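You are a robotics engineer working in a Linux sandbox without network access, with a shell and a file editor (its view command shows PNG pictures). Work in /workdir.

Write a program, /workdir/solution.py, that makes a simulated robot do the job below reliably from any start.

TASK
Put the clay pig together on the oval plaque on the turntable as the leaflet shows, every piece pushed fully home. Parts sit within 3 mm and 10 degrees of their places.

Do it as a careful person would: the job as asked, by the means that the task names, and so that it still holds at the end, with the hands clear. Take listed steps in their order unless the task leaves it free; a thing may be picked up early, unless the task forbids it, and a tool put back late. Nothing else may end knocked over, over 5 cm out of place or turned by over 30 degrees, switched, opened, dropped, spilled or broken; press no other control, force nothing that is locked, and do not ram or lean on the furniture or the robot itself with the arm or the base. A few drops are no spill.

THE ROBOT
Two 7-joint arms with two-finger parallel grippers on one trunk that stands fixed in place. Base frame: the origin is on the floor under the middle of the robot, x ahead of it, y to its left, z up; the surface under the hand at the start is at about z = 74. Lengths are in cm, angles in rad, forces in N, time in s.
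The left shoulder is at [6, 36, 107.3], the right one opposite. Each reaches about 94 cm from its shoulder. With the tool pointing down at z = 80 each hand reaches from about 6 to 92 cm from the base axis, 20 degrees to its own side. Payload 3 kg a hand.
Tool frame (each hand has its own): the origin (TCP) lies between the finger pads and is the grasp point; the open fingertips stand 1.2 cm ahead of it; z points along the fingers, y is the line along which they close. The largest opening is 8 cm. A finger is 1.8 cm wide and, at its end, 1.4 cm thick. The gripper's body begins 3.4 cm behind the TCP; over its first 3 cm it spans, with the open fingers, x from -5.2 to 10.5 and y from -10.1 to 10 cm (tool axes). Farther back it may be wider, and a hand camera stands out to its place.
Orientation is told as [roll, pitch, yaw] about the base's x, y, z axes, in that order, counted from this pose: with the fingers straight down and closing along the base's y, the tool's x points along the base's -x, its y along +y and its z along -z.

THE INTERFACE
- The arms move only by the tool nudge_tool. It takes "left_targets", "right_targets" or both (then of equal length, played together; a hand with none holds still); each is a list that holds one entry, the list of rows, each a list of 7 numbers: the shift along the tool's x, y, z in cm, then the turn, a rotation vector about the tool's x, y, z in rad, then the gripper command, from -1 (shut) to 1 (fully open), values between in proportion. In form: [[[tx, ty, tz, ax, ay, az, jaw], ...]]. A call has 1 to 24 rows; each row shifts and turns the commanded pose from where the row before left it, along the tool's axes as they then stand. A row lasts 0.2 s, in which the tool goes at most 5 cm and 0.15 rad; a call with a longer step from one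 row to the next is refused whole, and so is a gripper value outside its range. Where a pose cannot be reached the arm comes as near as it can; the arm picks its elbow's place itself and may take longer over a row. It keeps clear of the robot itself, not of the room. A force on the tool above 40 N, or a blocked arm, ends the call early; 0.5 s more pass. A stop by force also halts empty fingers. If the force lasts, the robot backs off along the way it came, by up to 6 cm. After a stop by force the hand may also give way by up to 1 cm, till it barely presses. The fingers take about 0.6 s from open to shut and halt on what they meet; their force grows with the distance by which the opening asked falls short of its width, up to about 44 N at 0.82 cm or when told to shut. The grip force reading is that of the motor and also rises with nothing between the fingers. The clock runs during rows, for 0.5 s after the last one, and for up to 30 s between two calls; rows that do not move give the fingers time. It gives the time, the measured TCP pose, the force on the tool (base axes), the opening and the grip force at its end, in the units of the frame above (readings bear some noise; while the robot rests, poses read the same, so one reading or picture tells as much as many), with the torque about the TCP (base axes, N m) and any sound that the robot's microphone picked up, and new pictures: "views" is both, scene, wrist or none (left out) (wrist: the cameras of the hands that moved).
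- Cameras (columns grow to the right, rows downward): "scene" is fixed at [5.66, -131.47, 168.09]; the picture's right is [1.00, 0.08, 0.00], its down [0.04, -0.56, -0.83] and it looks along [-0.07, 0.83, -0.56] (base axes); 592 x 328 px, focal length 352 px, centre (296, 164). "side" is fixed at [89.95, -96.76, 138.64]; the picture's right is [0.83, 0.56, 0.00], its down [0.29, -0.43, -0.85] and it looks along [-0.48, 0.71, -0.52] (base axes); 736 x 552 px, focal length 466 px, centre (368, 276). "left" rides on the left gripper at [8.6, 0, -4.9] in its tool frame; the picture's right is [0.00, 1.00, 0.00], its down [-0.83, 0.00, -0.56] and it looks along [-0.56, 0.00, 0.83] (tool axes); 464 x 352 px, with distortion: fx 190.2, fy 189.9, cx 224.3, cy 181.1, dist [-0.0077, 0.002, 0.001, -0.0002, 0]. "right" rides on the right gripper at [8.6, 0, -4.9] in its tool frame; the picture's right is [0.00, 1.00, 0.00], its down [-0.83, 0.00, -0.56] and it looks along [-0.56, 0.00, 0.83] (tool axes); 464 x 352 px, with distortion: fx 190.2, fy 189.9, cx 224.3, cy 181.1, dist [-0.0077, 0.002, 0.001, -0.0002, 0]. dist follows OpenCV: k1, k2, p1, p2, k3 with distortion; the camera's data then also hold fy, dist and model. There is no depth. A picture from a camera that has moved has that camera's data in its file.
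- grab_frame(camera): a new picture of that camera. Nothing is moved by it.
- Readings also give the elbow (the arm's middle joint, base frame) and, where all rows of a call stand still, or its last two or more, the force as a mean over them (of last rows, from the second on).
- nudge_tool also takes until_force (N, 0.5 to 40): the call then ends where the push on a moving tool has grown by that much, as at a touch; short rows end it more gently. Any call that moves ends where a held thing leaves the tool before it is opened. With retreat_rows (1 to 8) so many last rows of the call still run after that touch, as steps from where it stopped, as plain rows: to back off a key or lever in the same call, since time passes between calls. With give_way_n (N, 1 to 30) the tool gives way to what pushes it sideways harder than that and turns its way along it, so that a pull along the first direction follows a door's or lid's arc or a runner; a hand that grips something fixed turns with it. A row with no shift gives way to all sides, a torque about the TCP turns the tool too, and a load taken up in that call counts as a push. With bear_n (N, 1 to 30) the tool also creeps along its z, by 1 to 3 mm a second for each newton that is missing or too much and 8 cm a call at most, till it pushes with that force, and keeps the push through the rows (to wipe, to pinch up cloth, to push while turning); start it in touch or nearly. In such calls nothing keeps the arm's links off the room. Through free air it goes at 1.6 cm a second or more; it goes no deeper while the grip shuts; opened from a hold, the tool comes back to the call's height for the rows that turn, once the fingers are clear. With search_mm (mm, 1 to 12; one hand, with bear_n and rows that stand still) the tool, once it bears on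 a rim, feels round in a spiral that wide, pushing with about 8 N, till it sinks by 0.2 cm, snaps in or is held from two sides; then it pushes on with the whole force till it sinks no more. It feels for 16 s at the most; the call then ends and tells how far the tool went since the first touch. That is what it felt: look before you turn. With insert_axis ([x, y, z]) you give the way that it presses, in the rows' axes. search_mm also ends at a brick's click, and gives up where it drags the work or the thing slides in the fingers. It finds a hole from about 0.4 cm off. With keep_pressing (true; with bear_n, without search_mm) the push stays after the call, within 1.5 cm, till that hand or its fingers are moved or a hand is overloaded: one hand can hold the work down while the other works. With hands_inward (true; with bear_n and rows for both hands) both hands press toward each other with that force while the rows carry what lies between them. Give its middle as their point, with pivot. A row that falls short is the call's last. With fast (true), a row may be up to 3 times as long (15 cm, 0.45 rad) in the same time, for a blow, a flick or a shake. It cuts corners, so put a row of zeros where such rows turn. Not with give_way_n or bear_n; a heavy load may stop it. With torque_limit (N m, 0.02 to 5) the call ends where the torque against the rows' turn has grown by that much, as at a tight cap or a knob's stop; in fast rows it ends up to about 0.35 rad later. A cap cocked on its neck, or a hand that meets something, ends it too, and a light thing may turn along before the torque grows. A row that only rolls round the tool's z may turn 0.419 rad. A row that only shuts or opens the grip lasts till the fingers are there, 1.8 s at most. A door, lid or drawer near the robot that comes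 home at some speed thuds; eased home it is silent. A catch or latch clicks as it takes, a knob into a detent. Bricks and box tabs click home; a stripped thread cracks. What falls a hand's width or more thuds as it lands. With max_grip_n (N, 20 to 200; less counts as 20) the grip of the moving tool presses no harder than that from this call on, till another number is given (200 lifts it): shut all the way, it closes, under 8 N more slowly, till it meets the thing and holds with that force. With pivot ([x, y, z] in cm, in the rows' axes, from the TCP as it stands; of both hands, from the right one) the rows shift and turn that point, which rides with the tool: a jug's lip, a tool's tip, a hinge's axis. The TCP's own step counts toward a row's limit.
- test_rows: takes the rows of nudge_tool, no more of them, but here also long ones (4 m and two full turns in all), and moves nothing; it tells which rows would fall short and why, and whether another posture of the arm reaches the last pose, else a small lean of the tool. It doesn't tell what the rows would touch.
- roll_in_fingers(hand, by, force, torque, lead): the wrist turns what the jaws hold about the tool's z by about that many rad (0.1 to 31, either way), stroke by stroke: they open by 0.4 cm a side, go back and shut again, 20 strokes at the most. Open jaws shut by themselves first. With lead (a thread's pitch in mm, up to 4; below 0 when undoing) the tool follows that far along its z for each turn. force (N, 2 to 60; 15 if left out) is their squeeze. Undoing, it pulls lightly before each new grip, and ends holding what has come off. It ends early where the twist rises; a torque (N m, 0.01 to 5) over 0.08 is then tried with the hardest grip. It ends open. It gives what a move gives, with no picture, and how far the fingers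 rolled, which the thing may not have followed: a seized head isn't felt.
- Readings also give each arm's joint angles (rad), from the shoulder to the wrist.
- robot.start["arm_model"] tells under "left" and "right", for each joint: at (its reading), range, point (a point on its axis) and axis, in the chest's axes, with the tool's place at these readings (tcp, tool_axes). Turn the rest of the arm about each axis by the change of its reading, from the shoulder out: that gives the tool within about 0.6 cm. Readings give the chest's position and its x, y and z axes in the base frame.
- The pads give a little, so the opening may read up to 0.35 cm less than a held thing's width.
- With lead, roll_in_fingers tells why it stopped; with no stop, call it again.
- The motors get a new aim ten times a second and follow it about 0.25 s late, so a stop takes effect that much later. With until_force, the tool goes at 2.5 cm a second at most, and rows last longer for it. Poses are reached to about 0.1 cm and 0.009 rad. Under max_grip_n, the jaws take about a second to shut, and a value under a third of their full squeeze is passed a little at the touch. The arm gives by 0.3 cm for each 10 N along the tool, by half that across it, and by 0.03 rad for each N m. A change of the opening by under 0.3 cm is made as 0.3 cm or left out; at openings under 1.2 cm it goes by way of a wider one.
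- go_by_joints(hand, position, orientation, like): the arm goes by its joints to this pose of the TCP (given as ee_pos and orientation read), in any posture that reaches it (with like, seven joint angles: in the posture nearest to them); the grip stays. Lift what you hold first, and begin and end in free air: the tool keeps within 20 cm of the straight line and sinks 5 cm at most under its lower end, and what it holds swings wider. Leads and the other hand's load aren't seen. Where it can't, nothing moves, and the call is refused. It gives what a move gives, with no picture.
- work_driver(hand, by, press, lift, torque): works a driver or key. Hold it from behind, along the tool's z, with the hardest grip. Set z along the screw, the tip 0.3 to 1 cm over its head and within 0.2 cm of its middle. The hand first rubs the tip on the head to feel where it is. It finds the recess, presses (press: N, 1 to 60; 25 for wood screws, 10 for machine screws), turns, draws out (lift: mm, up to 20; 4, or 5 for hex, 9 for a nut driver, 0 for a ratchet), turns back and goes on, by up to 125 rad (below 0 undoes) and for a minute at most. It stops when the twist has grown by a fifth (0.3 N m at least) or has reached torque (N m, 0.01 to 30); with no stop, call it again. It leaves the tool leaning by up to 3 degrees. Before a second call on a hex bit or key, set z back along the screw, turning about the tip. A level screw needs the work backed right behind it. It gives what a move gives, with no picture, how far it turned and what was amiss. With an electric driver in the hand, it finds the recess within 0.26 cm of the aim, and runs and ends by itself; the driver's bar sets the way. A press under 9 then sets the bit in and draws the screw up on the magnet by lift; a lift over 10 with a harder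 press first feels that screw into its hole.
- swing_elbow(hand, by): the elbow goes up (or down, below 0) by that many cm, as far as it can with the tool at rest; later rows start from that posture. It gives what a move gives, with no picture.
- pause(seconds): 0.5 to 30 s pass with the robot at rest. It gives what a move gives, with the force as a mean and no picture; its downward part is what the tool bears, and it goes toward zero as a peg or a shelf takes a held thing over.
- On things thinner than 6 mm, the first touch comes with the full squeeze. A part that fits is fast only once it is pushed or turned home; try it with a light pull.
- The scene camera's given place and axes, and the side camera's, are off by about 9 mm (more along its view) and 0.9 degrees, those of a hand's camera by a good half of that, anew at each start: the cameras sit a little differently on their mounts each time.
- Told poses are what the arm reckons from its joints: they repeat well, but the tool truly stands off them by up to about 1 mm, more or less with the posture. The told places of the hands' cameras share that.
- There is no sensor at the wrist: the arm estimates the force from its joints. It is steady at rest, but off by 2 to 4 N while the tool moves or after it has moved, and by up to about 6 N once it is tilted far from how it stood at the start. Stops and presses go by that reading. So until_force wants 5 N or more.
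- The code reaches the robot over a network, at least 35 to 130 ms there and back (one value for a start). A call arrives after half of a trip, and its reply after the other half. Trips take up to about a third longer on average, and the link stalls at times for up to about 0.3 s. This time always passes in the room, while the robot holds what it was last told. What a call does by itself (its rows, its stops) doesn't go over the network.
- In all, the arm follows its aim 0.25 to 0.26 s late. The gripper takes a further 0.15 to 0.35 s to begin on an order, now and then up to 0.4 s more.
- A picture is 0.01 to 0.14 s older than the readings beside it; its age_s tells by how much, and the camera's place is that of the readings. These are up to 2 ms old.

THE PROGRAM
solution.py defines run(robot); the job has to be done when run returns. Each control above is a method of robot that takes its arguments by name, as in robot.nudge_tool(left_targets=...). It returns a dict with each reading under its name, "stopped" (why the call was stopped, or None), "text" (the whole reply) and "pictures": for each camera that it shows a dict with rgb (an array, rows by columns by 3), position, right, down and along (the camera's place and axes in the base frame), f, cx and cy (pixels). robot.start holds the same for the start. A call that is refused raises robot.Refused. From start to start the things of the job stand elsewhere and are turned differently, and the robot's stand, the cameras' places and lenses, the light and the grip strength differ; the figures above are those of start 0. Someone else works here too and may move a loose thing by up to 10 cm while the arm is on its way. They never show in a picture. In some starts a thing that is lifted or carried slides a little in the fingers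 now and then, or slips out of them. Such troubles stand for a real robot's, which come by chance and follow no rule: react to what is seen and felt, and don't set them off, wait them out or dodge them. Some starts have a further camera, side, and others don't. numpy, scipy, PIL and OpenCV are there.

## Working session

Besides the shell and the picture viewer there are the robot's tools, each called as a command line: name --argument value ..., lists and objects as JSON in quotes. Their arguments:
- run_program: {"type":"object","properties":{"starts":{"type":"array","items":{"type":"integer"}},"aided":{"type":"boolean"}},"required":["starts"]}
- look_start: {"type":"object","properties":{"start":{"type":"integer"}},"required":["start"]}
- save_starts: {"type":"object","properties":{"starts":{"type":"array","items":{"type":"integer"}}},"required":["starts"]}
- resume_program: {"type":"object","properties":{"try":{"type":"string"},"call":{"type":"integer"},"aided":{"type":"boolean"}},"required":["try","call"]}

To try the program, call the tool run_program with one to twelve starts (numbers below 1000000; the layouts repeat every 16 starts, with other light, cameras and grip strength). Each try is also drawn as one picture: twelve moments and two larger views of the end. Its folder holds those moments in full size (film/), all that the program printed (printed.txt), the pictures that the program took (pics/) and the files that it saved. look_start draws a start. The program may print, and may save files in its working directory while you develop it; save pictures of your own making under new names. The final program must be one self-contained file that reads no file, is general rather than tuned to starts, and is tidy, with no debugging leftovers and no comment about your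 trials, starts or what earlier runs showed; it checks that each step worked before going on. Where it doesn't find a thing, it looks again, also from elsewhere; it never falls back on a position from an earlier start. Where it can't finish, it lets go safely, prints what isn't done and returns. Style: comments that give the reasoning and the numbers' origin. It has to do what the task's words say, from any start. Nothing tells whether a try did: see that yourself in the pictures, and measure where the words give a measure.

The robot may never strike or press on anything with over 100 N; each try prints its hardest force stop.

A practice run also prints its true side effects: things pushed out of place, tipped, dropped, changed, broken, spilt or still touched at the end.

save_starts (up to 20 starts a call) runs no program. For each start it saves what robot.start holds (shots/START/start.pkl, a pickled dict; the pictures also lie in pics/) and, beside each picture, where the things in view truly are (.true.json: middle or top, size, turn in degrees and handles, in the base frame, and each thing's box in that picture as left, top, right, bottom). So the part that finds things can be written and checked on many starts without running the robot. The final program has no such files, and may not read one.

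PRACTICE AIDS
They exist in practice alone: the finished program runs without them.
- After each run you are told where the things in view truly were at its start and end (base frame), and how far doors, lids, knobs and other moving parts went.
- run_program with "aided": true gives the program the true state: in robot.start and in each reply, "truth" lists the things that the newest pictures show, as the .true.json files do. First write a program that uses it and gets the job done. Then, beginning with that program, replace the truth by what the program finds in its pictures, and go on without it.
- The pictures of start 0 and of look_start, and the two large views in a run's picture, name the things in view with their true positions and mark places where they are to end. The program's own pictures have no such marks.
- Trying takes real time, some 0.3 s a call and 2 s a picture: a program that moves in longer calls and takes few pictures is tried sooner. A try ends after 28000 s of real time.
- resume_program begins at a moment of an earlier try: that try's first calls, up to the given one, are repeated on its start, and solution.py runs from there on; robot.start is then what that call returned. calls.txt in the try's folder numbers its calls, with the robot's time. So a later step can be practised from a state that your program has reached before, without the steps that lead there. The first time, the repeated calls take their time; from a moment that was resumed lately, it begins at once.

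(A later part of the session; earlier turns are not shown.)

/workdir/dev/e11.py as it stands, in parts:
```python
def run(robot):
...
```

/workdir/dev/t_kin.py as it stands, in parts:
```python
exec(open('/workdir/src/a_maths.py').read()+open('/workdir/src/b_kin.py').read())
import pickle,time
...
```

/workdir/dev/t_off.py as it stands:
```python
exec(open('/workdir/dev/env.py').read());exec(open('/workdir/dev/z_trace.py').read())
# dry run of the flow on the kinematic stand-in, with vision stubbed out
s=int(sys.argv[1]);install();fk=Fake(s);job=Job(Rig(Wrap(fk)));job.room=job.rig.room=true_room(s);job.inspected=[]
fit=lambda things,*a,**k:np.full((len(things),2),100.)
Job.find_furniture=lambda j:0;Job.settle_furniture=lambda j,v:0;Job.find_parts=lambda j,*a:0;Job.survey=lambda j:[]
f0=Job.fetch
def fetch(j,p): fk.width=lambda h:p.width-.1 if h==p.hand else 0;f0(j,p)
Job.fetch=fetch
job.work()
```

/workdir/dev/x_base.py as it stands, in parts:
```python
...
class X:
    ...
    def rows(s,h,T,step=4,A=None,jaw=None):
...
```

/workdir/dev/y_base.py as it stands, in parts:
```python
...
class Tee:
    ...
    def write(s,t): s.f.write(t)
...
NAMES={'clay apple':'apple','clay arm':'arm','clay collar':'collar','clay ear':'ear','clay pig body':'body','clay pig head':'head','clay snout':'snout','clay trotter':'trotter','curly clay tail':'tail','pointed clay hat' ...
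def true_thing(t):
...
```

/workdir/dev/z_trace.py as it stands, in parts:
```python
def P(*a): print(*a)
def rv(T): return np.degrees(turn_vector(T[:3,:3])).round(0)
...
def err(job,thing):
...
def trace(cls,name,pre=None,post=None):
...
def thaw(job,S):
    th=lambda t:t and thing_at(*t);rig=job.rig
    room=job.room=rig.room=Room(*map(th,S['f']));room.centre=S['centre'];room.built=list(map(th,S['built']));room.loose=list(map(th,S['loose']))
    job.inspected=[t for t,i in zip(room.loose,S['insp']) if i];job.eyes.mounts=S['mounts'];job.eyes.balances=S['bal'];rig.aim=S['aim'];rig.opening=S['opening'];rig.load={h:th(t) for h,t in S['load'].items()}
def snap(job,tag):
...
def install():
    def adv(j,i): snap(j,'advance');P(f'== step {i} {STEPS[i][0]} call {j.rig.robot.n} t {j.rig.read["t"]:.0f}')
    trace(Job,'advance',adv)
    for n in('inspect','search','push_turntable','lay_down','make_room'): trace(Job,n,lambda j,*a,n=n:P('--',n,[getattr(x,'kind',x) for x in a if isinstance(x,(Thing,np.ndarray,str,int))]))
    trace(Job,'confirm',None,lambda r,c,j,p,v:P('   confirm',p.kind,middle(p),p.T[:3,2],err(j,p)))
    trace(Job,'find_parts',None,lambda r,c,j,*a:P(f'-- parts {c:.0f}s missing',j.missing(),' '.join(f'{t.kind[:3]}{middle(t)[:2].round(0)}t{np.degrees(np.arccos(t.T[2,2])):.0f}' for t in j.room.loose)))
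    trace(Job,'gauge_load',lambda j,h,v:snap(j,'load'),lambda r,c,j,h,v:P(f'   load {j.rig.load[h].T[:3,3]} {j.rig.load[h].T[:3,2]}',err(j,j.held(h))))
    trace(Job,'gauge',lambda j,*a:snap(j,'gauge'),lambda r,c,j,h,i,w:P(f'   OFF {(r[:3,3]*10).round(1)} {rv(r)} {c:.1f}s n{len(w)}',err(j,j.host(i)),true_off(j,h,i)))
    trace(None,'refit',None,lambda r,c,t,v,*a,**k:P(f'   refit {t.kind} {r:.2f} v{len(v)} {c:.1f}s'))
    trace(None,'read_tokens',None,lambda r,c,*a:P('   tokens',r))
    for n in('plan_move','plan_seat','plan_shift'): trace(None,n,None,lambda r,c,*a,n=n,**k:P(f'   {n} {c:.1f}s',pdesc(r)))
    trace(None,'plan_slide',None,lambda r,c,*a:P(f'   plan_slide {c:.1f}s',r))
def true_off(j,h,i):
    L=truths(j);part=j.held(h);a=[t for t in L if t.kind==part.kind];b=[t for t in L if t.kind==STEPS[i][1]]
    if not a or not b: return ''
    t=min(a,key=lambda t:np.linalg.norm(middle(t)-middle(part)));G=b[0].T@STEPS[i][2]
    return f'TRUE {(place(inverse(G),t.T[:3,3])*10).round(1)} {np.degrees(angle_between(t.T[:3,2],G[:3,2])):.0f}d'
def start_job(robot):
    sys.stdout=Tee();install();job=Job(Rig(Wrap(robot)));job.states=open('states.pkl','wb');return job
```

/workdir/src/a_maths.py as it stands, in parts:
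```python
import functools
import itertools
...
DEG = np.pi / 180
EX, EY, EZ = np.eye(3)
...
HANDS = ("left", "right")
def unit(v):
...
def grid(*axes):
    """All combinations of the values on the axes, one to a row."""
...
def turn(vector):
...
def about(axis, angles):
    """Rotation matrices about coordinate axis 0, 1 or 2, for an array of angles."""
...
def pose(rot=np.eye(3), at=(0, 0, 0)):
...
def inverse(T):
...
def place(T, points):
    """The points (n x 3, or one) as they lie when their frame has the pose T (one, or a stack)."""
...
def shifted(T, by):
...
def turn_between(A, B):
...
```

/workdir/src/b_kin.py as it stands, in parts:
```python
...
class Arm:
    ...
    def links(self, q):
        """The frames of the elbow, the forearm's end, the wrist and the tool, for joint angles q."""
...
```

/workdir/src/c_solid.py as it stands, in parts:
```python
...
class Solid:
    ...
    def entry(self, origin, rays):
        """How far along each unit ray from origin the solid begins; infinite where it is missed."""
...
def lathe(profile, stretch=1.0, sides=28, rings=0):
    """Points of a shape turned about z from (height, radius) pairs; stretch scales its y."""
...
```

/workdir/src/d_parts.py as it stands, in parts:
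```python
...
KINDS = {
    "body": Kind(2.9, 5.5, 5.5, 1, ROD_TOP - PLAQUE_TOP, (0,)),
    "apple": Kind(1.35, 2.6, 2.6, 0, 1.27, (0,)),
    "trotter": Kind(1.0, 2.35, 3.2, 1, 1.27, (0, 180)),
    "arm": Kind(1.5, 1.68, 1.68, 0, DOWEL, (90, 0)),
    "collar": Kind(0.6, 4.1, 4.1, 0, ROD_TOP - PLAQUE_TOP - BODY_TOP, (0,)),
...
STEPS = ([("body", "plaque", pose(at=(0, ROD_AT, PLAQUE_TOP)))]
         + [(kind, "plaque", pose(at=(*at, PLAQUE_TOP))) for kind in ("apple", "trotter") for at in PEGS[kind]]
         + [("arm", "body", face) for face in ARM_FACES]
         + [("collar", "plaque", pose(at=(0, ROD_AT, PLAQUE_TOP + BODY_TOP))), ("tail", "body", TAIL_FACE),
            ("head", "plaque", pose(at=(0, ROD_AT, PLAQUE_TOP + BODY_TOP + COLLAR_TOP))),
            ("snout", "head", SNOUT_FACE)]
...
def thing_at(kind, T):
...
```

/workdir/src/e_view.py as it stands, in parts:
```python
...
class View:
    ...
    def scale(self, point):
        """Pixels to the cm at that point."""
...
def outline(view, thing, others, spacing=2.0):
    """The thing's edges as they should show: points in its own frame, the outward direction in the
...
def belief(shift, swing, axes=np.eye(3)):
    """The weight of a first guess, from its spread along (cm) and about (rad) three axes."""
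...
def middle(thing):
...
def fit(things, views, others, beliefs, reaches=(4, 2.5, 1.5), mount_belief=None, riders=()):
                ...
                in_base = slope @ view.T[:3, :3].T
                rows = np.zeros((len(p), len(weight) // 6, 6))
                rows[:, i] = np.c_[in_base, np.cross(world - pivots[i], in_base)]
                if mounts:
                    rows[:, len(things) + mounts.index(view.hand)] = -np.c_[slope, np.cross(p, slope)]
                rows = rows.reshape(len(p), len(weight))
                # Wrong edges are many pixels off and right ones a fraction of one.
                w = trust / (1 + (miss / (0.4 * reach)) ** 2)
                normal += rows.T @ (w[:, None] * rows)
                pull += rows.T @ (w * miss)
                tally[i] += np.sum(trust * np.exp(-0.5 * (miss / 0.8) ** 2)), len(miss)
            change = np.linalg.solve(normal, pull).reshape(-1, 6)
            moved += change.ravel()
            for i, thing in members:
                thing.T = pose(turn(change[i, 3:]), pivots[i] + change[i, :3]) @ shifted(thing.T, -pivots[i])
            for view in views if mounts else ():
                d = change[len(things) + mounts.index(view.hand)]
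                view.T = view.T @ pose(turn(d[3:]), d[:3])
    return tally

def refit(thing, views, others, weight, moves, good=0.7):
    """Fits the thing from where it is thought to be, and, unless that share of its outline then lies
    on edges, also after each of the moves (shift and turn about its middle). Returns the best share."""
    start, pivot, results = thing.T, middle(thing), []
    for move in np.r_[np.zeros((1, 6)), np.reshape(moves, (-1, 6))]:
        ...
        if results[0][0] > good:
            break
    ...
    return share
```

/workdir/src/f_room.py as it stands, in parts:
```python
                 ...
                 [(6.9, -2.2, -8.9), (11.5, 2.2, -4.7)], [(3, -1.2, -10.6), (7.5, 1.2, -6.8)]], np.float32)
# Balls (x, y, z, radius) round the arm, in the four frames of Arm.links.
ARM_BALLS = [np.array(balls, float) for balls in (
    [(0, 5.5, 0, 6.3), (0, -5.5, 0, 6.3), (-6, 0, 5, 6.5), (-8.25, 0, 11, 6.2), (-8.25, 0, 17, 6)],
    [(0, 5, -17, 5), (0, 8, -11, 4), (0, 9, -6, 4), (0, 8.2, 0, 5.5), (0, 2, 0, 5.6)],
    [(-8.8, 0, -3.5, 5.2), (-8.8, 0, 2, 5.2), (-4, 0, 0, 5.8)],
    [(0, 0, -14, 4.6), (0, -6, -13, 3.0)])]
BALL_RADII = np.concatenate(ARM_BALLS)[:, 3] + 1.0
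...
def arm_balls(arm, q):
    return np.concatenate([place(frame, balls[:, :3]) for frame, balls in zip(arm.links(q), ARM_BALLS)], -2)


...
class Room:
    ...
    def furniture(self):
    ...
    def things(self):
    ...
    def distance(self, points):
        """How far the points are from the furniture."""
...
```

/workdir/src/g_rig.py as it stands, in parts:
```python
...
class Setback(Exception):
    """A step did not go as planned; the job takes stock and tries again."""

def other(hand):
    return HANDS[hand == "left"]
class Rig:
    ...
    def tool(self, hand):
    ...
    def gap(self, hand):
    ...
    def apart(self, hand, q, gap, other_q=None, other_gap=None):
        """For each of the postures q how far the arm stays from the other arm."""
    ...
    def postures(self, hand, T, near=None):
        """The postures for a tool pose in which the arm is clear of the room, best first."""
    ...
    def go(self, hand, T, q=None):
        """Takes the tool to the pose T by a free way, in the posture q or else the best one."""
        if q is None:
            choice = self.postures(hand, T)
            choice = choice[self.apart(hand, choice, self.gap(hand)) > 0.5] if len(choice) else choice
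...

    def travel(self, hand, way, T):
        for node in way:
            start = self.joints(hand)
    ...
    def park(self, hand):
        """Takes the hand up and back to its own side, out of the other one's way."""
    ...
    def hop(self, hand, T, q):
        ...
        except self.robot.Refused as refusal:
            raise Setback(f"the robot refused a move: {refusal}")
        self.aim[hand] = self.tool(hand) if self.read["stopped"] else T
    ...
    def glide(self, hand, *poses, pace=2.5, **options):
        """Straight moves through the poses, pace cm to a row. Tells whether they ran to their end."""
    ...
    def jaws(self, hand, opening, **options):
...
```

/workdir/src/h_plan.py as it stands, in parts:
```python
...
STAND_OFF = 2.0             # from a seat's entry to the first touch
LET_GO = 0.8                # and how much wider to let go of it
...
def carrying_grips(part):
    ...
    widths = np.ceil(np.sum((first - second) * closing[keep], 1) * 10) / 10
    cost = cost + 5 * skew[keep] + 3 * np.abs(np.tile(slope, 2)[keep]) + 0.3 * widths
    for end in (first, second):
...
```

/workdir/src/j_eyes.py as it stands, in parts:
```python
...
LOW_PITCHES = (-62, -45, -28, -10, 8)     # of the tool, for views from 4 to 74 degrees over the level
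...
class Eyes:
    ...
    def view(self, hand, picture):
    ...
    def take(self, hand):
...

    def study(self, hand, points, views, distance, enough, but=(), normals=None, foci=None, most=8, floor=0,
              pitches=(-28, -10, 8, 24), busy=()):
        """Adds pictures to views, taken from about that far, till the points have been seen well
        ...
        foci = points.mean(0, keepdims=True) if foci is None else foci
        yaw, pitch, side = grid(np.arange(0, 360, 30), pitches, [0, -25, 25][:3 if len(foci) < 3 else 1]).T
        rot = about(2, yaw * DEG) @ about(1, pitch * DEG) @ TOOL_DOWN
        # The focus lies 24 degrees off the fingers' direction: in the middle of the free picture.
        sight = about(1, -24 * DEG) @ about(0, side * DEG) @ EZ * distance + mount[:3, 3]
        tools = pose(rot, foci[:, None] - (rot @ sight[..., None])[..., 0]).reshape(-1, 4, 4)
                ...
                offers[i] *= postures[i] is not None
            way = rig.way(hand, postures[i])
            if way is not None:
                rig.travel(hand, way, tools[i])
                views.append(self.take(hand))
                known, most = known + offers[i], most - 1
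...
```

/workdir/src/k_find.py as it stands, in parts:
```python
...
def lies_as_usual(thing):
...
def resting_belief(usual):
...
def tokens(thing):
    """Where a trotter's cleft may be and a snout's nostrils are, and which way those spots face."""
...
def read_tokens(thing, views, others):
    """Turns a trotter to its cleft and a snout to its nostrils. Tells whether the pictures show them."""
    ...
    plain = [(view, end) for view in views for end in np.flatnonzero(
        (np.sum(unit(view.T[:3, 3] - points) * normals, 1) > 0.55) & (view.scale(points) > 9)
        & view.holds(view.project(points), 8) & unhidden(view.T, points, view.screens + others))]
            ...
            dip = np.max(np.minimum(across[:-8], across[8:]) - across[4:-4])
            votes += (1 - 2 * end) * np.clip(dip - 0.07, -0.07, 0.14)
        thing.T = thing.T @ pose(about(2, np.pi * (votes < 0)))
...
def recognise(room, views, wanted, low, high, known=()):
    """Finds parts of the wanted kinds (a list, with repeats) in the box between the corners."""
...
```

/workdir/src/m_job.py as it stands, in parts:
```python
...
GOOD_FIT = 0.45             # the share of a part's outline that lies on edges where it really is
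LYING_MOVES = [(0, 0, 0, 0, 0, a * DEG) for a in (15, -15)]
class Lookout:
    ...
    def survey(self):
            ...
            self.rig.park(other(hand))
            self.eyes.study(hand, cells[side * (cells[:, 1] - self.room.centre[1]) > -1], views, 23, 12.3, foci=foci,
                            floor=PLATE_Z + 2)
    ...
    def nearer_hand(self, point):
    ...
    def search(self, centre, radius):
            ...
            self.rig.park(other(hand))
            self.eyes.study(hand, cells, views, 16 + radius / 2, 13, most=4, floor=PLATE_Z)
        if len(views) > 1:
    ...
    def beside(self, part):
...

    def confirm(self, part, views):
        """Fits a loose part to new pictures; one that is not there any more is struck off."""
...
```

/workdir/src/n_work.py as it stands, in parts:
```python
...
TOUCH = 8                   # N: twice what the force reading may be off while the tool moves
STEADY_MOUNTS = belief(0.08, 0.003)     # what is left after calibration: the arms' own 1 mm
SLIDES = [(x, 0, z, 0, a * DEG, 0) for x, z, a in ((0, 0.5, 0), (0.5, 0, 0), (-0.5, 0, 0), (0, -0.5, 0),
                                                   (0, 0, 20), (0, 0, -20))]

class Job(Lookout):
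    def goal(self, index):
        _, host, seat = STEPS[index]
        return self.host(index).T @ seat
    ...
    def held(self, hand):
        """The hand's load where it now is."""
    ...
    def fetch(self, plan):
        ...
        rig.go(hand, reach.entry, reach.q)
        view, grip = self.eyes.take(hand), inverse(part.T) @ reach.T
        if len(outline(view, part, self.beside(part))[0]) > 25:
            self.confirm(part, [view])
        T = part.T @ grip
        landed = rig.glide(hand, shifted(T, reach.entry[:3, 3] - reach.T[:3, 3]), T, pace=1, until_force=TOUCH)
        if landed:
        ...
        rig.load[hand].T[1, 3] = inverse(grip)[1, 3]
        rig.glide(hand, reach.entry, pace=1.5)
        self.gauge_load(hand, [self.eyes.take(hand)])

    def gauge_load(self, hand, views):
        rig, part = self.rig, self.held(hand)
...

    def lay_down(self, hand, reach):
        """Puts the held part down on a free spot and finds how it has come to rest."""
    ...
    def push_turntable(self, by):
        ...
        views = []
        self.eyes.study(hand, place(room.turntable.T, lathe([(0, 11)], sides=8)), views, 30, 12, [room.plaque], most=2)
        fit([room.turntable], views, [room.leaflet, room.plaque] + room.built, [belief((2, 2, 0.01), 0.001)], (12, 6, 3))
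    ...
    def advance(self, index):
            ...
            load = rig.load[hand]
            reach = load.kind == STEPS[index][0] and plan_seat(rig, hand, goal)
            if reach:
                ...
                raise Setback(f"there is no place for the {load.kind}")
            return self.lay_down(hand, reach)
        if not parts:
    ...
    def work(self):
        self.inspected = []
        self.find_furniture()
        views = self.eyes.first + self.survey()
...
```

View /workdir/v/a.png

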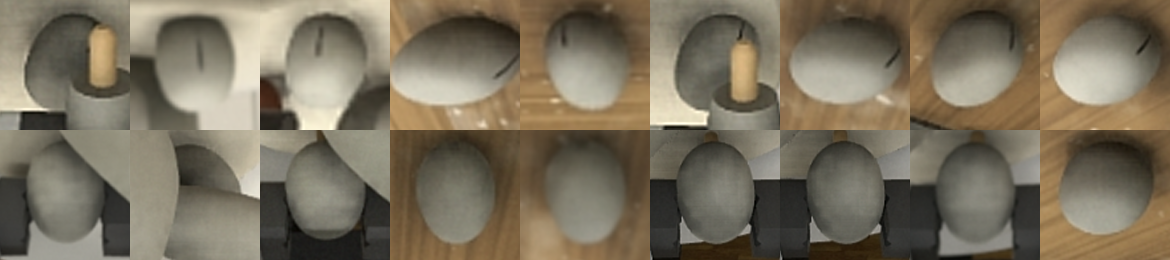

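```bash
cd /workdir; export OPENBLAS_NUM_THREADS=1; cat > /tmp/ed.py <<'E'
def sub(f,a,b,n=1):
    f='/workdir/'+f;s=open(f).read();assert s.count(a)>=1,(f,a);open(f,'w').write(s.replace(a,b) if n==0 else s.replace(a,b,n))
def between(f,a,b,new):
    f='/workdir/'+f;s=open(f).read();i=s.index(a);j=s.index(b,i) if b else len(s);open(f,'w').write(s[:i]+new+s[j:])
E
cp /tmp/ed.py dev/ed.py; python3 - <<'E'
exec(open('/workdir/dev/ed.py').read())
sub('src/f_room.py',"[(0, 0, -14, 4.6), (0, -6, -13, 3.0)])]","[(0, 0, -14, 4.6), (0, -6, -13, 3.0), (0, 6, -13, 3.0)])]")
sub('src/f_room.py',"# Balls (x, y, z, radius) round the arm, in the four frames of Arm.links.","# Balls (x, y, z, radius) round the right arm, in the four frames of Arm.links. The left is its mirror image.")
sub('src/f_room.py',"place(frame, balls[:, :3]) for frame, balls in zip(arm.links(q), ARM_BALLS)], -2)","place(frame, balls[:, :3] * (1, arm.sign[0], 1))\n                           for frame, balls in zip(arm.links(q), ARM_BALLS)], -2)")
sub('src/k_find.py',"np.clip(dip - 0.07, -0.07, 0.14)","np.clip(dip - 0.17, -0.12, 0.25)     # it is 0.3 to 0.8 deep, shading under 0.1")
sub('src/k_find.py',"> 0.55) & (view.scale(points) > 9)","> 0.5) & (view.scale(points) > 7.5)")
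sub('src/e_view.py','''                normal += rows.T @ (w[:, None] * rows)
                pull += rows.T @ (w * miss)
''','''                # Blur and shade make a whole outline some 0.3 px too large or too small.
                swell = rows.T @ w / (w.sum() + 1 / 0.3 ** 2)
                normal += rows.T @ (w[:, None] * (rows - swell))
                pull += rows.T @ (w * miss) - swell * (w @ miss)
''')
between('src/e_view.py','def refit(',None,'''def refit(thing, views, others, weight, moves=(), good=0.7):
    """Fits the thing from where it is thought to be, and, unless that share of its outline then lies
    on edges, also after each of the moves (shift and turn about its middle). Returns the best share,
    which a short outline cannot make large, and the number of outline points."""
    start, pivot, results = thing.T, middle(thing), []
    for move in np.r_[np.zeros((1, 6)), np.reshape(moves, (-1, 6))]:
        thing.T = pose(turn(move[3:]), pivot + move[:3]) @ shifted(start, -pivot)
        found, count = fit([thing], views, others, [weight], (5, 2.5, 1.5))[0]
        results.append((found / (count + 10) - 0.04 * move.any(), count, thing.T))
        if results[0][0] > good:
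            break
    share, count, thing.T = max(results, key=lambda result: result[0])
    return share, count


''')
f='src/g_rig.py'
sub(f,'''def other(hand):''','''class NoWay(Setback):
    """The arm cannot get there; nothing has been touched."""


def other(hand):''')
between(f,'        if q is None:\n            choice','    def travel','''        choice = self.postures(hand, T) if q is None else q[None]
        choice = choice[self.apart(hand, choice, self.gap(hand)) > 0.5] if len(choice) else choice
        way = self.way(hand, choice[0]) if len(choice) else None
        if way is None:
            raise NoWay("there is no free way")
''')
sub(f,'''    def travel(self, hand, way, T):
''','')
sub(f,'raise Setback(f"the robot refused','raise NoWay(f"the robot refused')
f='src/j_eyes.py'
sub(f,'''            way = rig.way(hand, postures[i])
            if way is not None:
                rig.travel(hand, way, tools[i])
''','''            with contextlib.suppress(NoWay):
                rig.go(hand, tools[i], postures[i])
''')
sub('src/a_maths.py','import functools','import contextlib\nimport functools')
sub(f,'views, distance, enough,','views, distances, enough,')
sub(f,"yaw, pitch, side = grid(np.arange(0, 360, 30), pitches, [0, -25, 25][:3 if len(foci) < 3 else 1]).T","yaw, pitch, side, distance = grid(np.arange(0, 360, 30), pitches, [0, -27, 27][:3 if len(foci) < 3 else 1], distances).T")
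sub(f,"@ EZ * distance + mount","@ EZ * distance[:, None] + mount")
f='src/m_job.py'
sub(f,"views, 23, 12.3","views, [23], 12.3")
sub(f,"views, 16 + radius / 2, 13","views, [16 + radius / 2], 13")
between(f,'    def confirm(',None,'''    def match(self, part, views):
        """Fits a loose part to pictures. The ways in which it usually lies have a start on the others."""
        usual = lies_as_usual(part)
        share, count = refit(part, views, self.beside(part), resting_belief(usual), LYING_MOVES)
        return share - 0.06 * (not usual), count

    def confirm(self, part, views):
        """A part that is not there any more is struck off."""
        share, count = self.match(part, views)
        if share < GOOD_FIT and count > 25:
            self.room.loose.remove(part)
            raise Setback(f"the {part.kind} is not where it was seen", middle(part))

    def inspect(self, part):
        """A close look at a loose part from two sides, or from more if it does not look as expected."""
        room, centre, views = self.room, middle(part), []
        hand, points = self.nearer_hand(centre), place(part.T, part.solids[0].points[::29])
        distances = np.array([12, 16]) + 1.5 * part.solids[0].radius
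        self.rig.park(other(hand))
        self.eyes.study(hand, points, views, distances, 14.5, [part], most=2)
        if self.match(part, views)[0] < 0.66:
            self.eyes.study(hand, points, views, distances, 17, [part], most=2)
            room.loose.remove(part)
            rivals = recognise(room, views, [part.kind], centre - (4, 4, 3), centre + 4, list(room.loose))
            part.T = max([part] + rivals, key=lambda rival: self.match(rival, views)[0]).T
            room.loose.append(part)
        if part.kind in ("trotter", "snout"):
            if not read_tokens(part, views, self.beside(part)):
                points, normals = tokens(part)
                self.eyes.study(hand, points, views, distances, 8, [part], normals, centre[None], 1, pitches=LOW_PITCHES)
                read_tokens(part, views, self.beside(part))
        self.confirm(part, views)


''')
f='src/h_plan.py'
sub(f,"    cost = cost + 5 * skew[keep] + 3 * np.abs(np.tile(slope, 2)[keep]) + 0.3 * widths","    # Taken end to end, a part tends to swing round till it lies across the fingers.\n    cost = cost + 5 * skew[keep] + 3 * np.abs(np.tile(slope, 2)[keep]) + 2.5 * (widths - widths.min())")
f='src/n_work.py'
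sub(f,'''        view, grip = self.eyes.take(hand), inverse(part.T) @ reach.T
        if len(outline(view, part, self.beside(part))[0]) > 25:
            self.confirm(part, [view])
        T = part.T @ grip
''','''        grip, seen = inverse(part.T) @ reach.T, part.T
        self.confirm(part, [self.eyes.take(hand)])
        if np.linalg.norm(middle(part) - place(seen, part.solids[0].middle)) > 0.3:
            self.inspected.remove(part)
            raise Setback(f"the {part.kind} has moved a little")
        T, part.T = reach.T, seen
''')
sub(f,"rig.glide(hand, shifted(T, reach.entry[:3, 3] - reach.T[:3, 3]), T, pace=1, until_force=TOUCH)","rig.glide(hand, T, pace=1, until_force=TOUCH)")
sub(f,'''        rig.glide(hand, reach.entry, pace=1.5)
        self.gauge_load(hand, [self.eyes.take(hand)])
''','''        rig.glide(hand, reach.entry, pace=1.5)
        self.gauge_load(hand, [self.eyes.take(hand)], 0.1)
''')
between(f,'    def gauge_load(','    def lay_down','''    def gauge_load(self, hand, views, doubt):
        """Finds how the part lies in the fingers. Doubt scales how far it may be off from what is known;
        it is free to be far off only where that explains the pictures clearly better: then it has slid."""
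        rig, part = self.rig, self.held(hand)
        if rig.gap(hand) < 0.5:
            rig.load[hand] = None
            raise Setback(f"the {part.kind} slipped out", middle(part))
        axes, others, slid = rig.tool(hand)[:3, :3], self.beside(part), self.held(hand)
        share, _ = refit(part, views, others, belief((0.06, 0.03, 0.06), (0.015, 0.02, 0.03), axes) / doubt ** 2)
        if share < 0.65 and refit(slid, views, others, belief((0.15, 0.03, 0.15), (0.03, 0.1, 0.06), axes),
                                  SLIDES @ np.kron(np.eye(2), axes).T)[0] > max(share + 0.15, 0.55):
            part = slid
        if doubt >= 1 and part.kind in ("trotter", "snout") and read_tokens(part, views, others):
            refit(part, views, others, belief(0.03, (0.01, 0.01, 0.1), part.T[:3, :3]))
        rig.load[hand].T = inverse(rig.tool(hand)) @ part.T

    def gauge_seat(self, views, index):
        """Where the seat is. The plaque is fitted with all that is on it; then body or head by
        itself, which has 3 degrees of play on the rod."""
        room, host = self.room, self.host(index)
        others = room.furniture() + [self.held(hand) for hand in HANDS if self.rig.load[hand]]
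        found, count = fit([room.plaque], views, others, [belief((0.5, 0.5, 0.002), (0.0005, 0.0005, 0.05))], (8, 4, 2),
                           STEADY_MOUNTS, room.built)[0]
        self.pig_share = found / (count + 10), count
        if host is room.plaque:
            return self.goal(index)
        seen = thing_at(host.kind, host.T)
        fit([seen], views, others + [thing for thing in room.things() if thing is not host],
            [belief(0.05, (0.01, 0.01, 0.03))], (3, 1.5))
        host.T = host.T @ pose(about(2, roll_of(inverse(host.T) @ seen.T)))
        return seen.T @ STEPS[index][2]

    def gauge(self, hand, index, watchers, doubt):
        """The cameras measure the held part against its seat. Returns the seat, turned as the part is
        where that makes no difference, and the part's pose in its frame."""
        views = [self.eyes.take(watcher) for watcher in watchers]
        goal = self.gauge_seat(views, index)
        self.gauge_load(hand, views, doubt)
        goal = turned_like(goal, self.held(hand))
        return goal, inverse(goal) @ self.held(hand).T

    def line_up(self, hand, index, watchers, goal, off, aside):
        """Brings the held part in line with its seat, 4 mm before the first touch. The arm stops up to
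        1 mm short of its aim, so the aim moves by what is missing and not to where the part should be."""
        rig, target = self.rig, pose(at=aside + (KINDS[STEPS[index][0]].stroke + 0.4) * EZ)
        for _ in range(4):
            rig.glide(hand, goal @ target @ inverse(goal @ off) @ rig.aim[hand], pace=0.6, until_force=TOUCH)
            goal, off = self.gauge(hand, index, watchers, 0.4)
            if np.linalg.norm((off - target)[:2, 3]) < 0.07 and turn_between(off, target) < 3 * DEG:
                break
        return goal, off

    def slide_on(self, hand, index, watchers, goal, off, height):
        """Moves the held part along its seat's axis to that height, and measures again."""
        rig = self.rig
        rig.glide(hand, shifted(rig.aim[hand], (height - off[2, 3]) * goal[:3, 2]), pace=0.5, until_force=TOUCH)
        return self.gauge(hand, index, watchers, 0.4)

    def seat(self, hand, index, reach):
        """Puts the held part on its seat while the other hand looks on from the side."""
        rig, kind, views = self.rig, STEPS[index][0], []
        stroke = KINDS[kind].stroke
        rig.park(other(hand))
        rig.go(hand, reach.entry, reach.q)
        points = place(self.goal(index), lathe([(0.3, 0.6), (stroke + 0.3, 0.6), (stroke + 1.5, 0.8)], sides=4))
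        self.eyes.study(other(hand), points, views, np.array([16, 20, 24, 29]) + stroke / 2, 16, most=1,
                        pitches=LOW_PITCHES, busy=reach.run[:-1])
        watchers = [hand] + [other(hand)] * len(views)
        goal, off = self.gauge(hand, index, watchers, 1)
        if turn_between(off, np.eye(4)) > 12 * DEG or np.linalg.norm(off[:2, 3]) > 0.8:
            return
        # A miss is most likely along the sight of the hand's own camera, so further tries lie that way.
        sight = unit((place(inverse(goal) @ rig.tool(hand), self.eyes.mounts[hand][:3, 3]) - off[:3, 3]) * (1, 1, 0))
        for aside in (0, 0, 0.17, -0.17):
            goal, off = self.line_up(hand, index, watchers, goal, off, aside * sight)
            goal, off = self.slide_on(hand, index, watchers, goal, off, stroke - 0.7)
            for _ in range(3):
                if HOME < off[2, 3] < stroke - 0.4:
                    goal, off = self.slide_on(hand, index, watchers, goal, off, -0.06)
            if off[2, 3] < 2 * HOME and np.linalg.norm(off[:2, 3]) < 0.25:
                return self.let_go(hand, index, watchers, goal)
            goal, off = self.slide_on(hand, index, watchers, goal, off, stroke + 0.8)
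        self.regrip = True
        raise Setback(f"the {kind} does not go home")

    def let_go(self, hand, index, watchers, goal):
        rig, kind = self.rig, STEPS[index][0]
        part = thing_at(kind, turned_like(self.goal(index), self.held(hand)))
        rig.jaws(hand, rig.gap(hand) + LET_GO)
        rig.load[hand] = None
        rig.glide(hand, shifted(rig.aim[hand], (KINDS[kind].stroke + STAND_OFF) * goal[:3, 2]), pace=1.5)
        self.room.built.append(part)
        views = [self.eyes.take(watcher) for watcher in watchers]
        goal, seen = self.gauge_seat(views, index), thing_at(kind, part.T)
        self.check = refit(seen, views, self.beside(part), belief(0.15, 0.05)), inverse(turned_like(goal, seen)) @ seen.T

''')
sub(f,"self.gauge_load(hand, [self.eyes.take(hand)])","self.gauge_load(hand, [self.eyes.take(hand)], 0.1)")
sub(f,"views, 30, 12,","views, [30], 12,")
sub(f,"reach = load.kind == STEPS[index][0] and plan_seat","reach = load.kind == STEPS[index][0] and not self.regrip and plan_seat")
sub(f,"            return self.lay_down(hand, reach)","            self.regrip = False\n            return self.lay_down(hand, reach)")
sub(f,"        self.inspected = []\n","        self.inspected, self.regrip = [], False\n")
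sub(f,'''

class Job(''','''HOME = 0.06                 # a part that stands off its seat by less counts as pushed home


def roll_of(T):
    return np.arctan2(T[1, 0] - T[0, 1], T[0, 0] + T[1, 1])


def turned_like(goal, part):
    """The goal, turned about its axis as near to the part's pose as the part's symmetry allows."""
    roll, turns = roll_of(inverse(goal) @ part.T), KINDS[part.kind].turns
    return goal @ pose(about(2, np.round(roll * turns / (2 * np.pi)) * 2 * np.pi / turns if turns else roll))


class Job(''')
f='dev/z_trace.py'
between(f,"    trace(Job,'gauge_load'","    trace(None,'read_tokens'","""    trace(Job,'gauge_load',lambda j,*a:snap(j,'load'),lambda r,c,j,h,*a:P(f'   load {j.rig.load[h].T[:3,3]} {j.rig.load[h].T[:3,2]}',err(j,j.held(h))))
    trace(Job,'gauge',lambda j,*a:snap(j,'gauge'),lambda r,c,j,h,i,w,d:P(f'   OFF {(r[1][:3,3]*10).round(1)} {rv(r[1])} {c:.1f}s n{len(w)} pig {np.array(j.pig_share)}',err(j,j.host(i)),true_off(j,j.held(h),i)))
    trace(Job,'let_go',lambda j,*a:snap(j,'let_go'),lambda r,c,j,h,i,*a:P(f'   CHECK {np.array(j.check[0])} {(j.check[1][:3,3]*10).round(1)} {rv(j.check[1])}',true_off(j,j.room.built[-1],i)))
    trace(None,'refit',None,lambda r,c,t,v,*a,**k:P(f'   refit {t.kind} {r[0]:.2f} {r[1]:.0f} v{len(v)} {c:.1f}s'))
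""")
between(f,"def true_off(","def start_job","""def true_off(j,part,i):
    "offset of the part's box middle from where it belongs, in the seat's frame; and tilt's difference"
    raw=[t for t in j.rig.robot.truth if t['name'] in NAMES];a=[t for t in raw if NAMES[t['name']]==part.kind];b=[true_thing(t) for t in raw if NAMES[t['name']]==STEPS[i][1]]
    if not a or not b: return ''
    t=min(a,key=lambda t:np.linalg.norm(np.array(t['centre'])-middle(part)));G=b[0].T@STEPS[i][2];zc=t['size'][2]/2-(1.2 if part.kind in('arm','ear','snout','tail','hat') else 0)
    return f"TRUE {((place(inverse(G),t['centre'])-zc*EZ)*10).round(1)} {t['tilt']-np.degrees(np.arccos(np.clip(G[2,2],-1,1))):.0f}d"
""")
sub(f,"    job.inspected=[t for","    job.regrip=False;job.inspected=[t for")
sub('lg',"    elif s.startswith('-- parts')","    elif s.startswith('CHECK'): out+=' '+s\n    elif s.startswith('-- parts')")
E
./build_x e11; timeout 500 python3 dev/t_off.py 5 > /tmp/o.txt 2>&1; tail -5 /tmp/o.txt | cut -c1-200; grep -c "n1 " /tmp/o.txt;grep -c "n2 " /tmp/o.txt
```

```text
== step 2 trotter call 118 t 145
== step 2 trotter call 118 t 145
== step 2 trotter call 118 t 145
#119  148.5 l go_by  -> [63.38, 27.07, 107.42] F[0, 0, 0] M[0, 0, 0] g4.0/0 
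#120  151.7 l go_by  -> [38.0, 33.0, 108.0] F[0, 0, 0] M[0, 0, 0] g4.0/0 
0
8
```

```bash
cd /workdir && ls && wc -l src/*
```

```text
__pycache__
build_x
dev
fakerun
lastlog
lg
log.txt
pics
runs
shots
solution.py
src
start0
tool_truth.py
v
   103 src/a_maths.py
    89 src/b_kin.py
    87 src/c_solid.py
   107 src/d_parts.py
   246 src/e_view.py
   172 src/f_room.py
   191 src/g_rig.py
   312 src/h_plan.py
    84 src/i_scene.py
   103 src/j_eyes.py
   260 src/k_find.py
   113 src/m_job.py
   259 src/n_work.py
  2126 total
```

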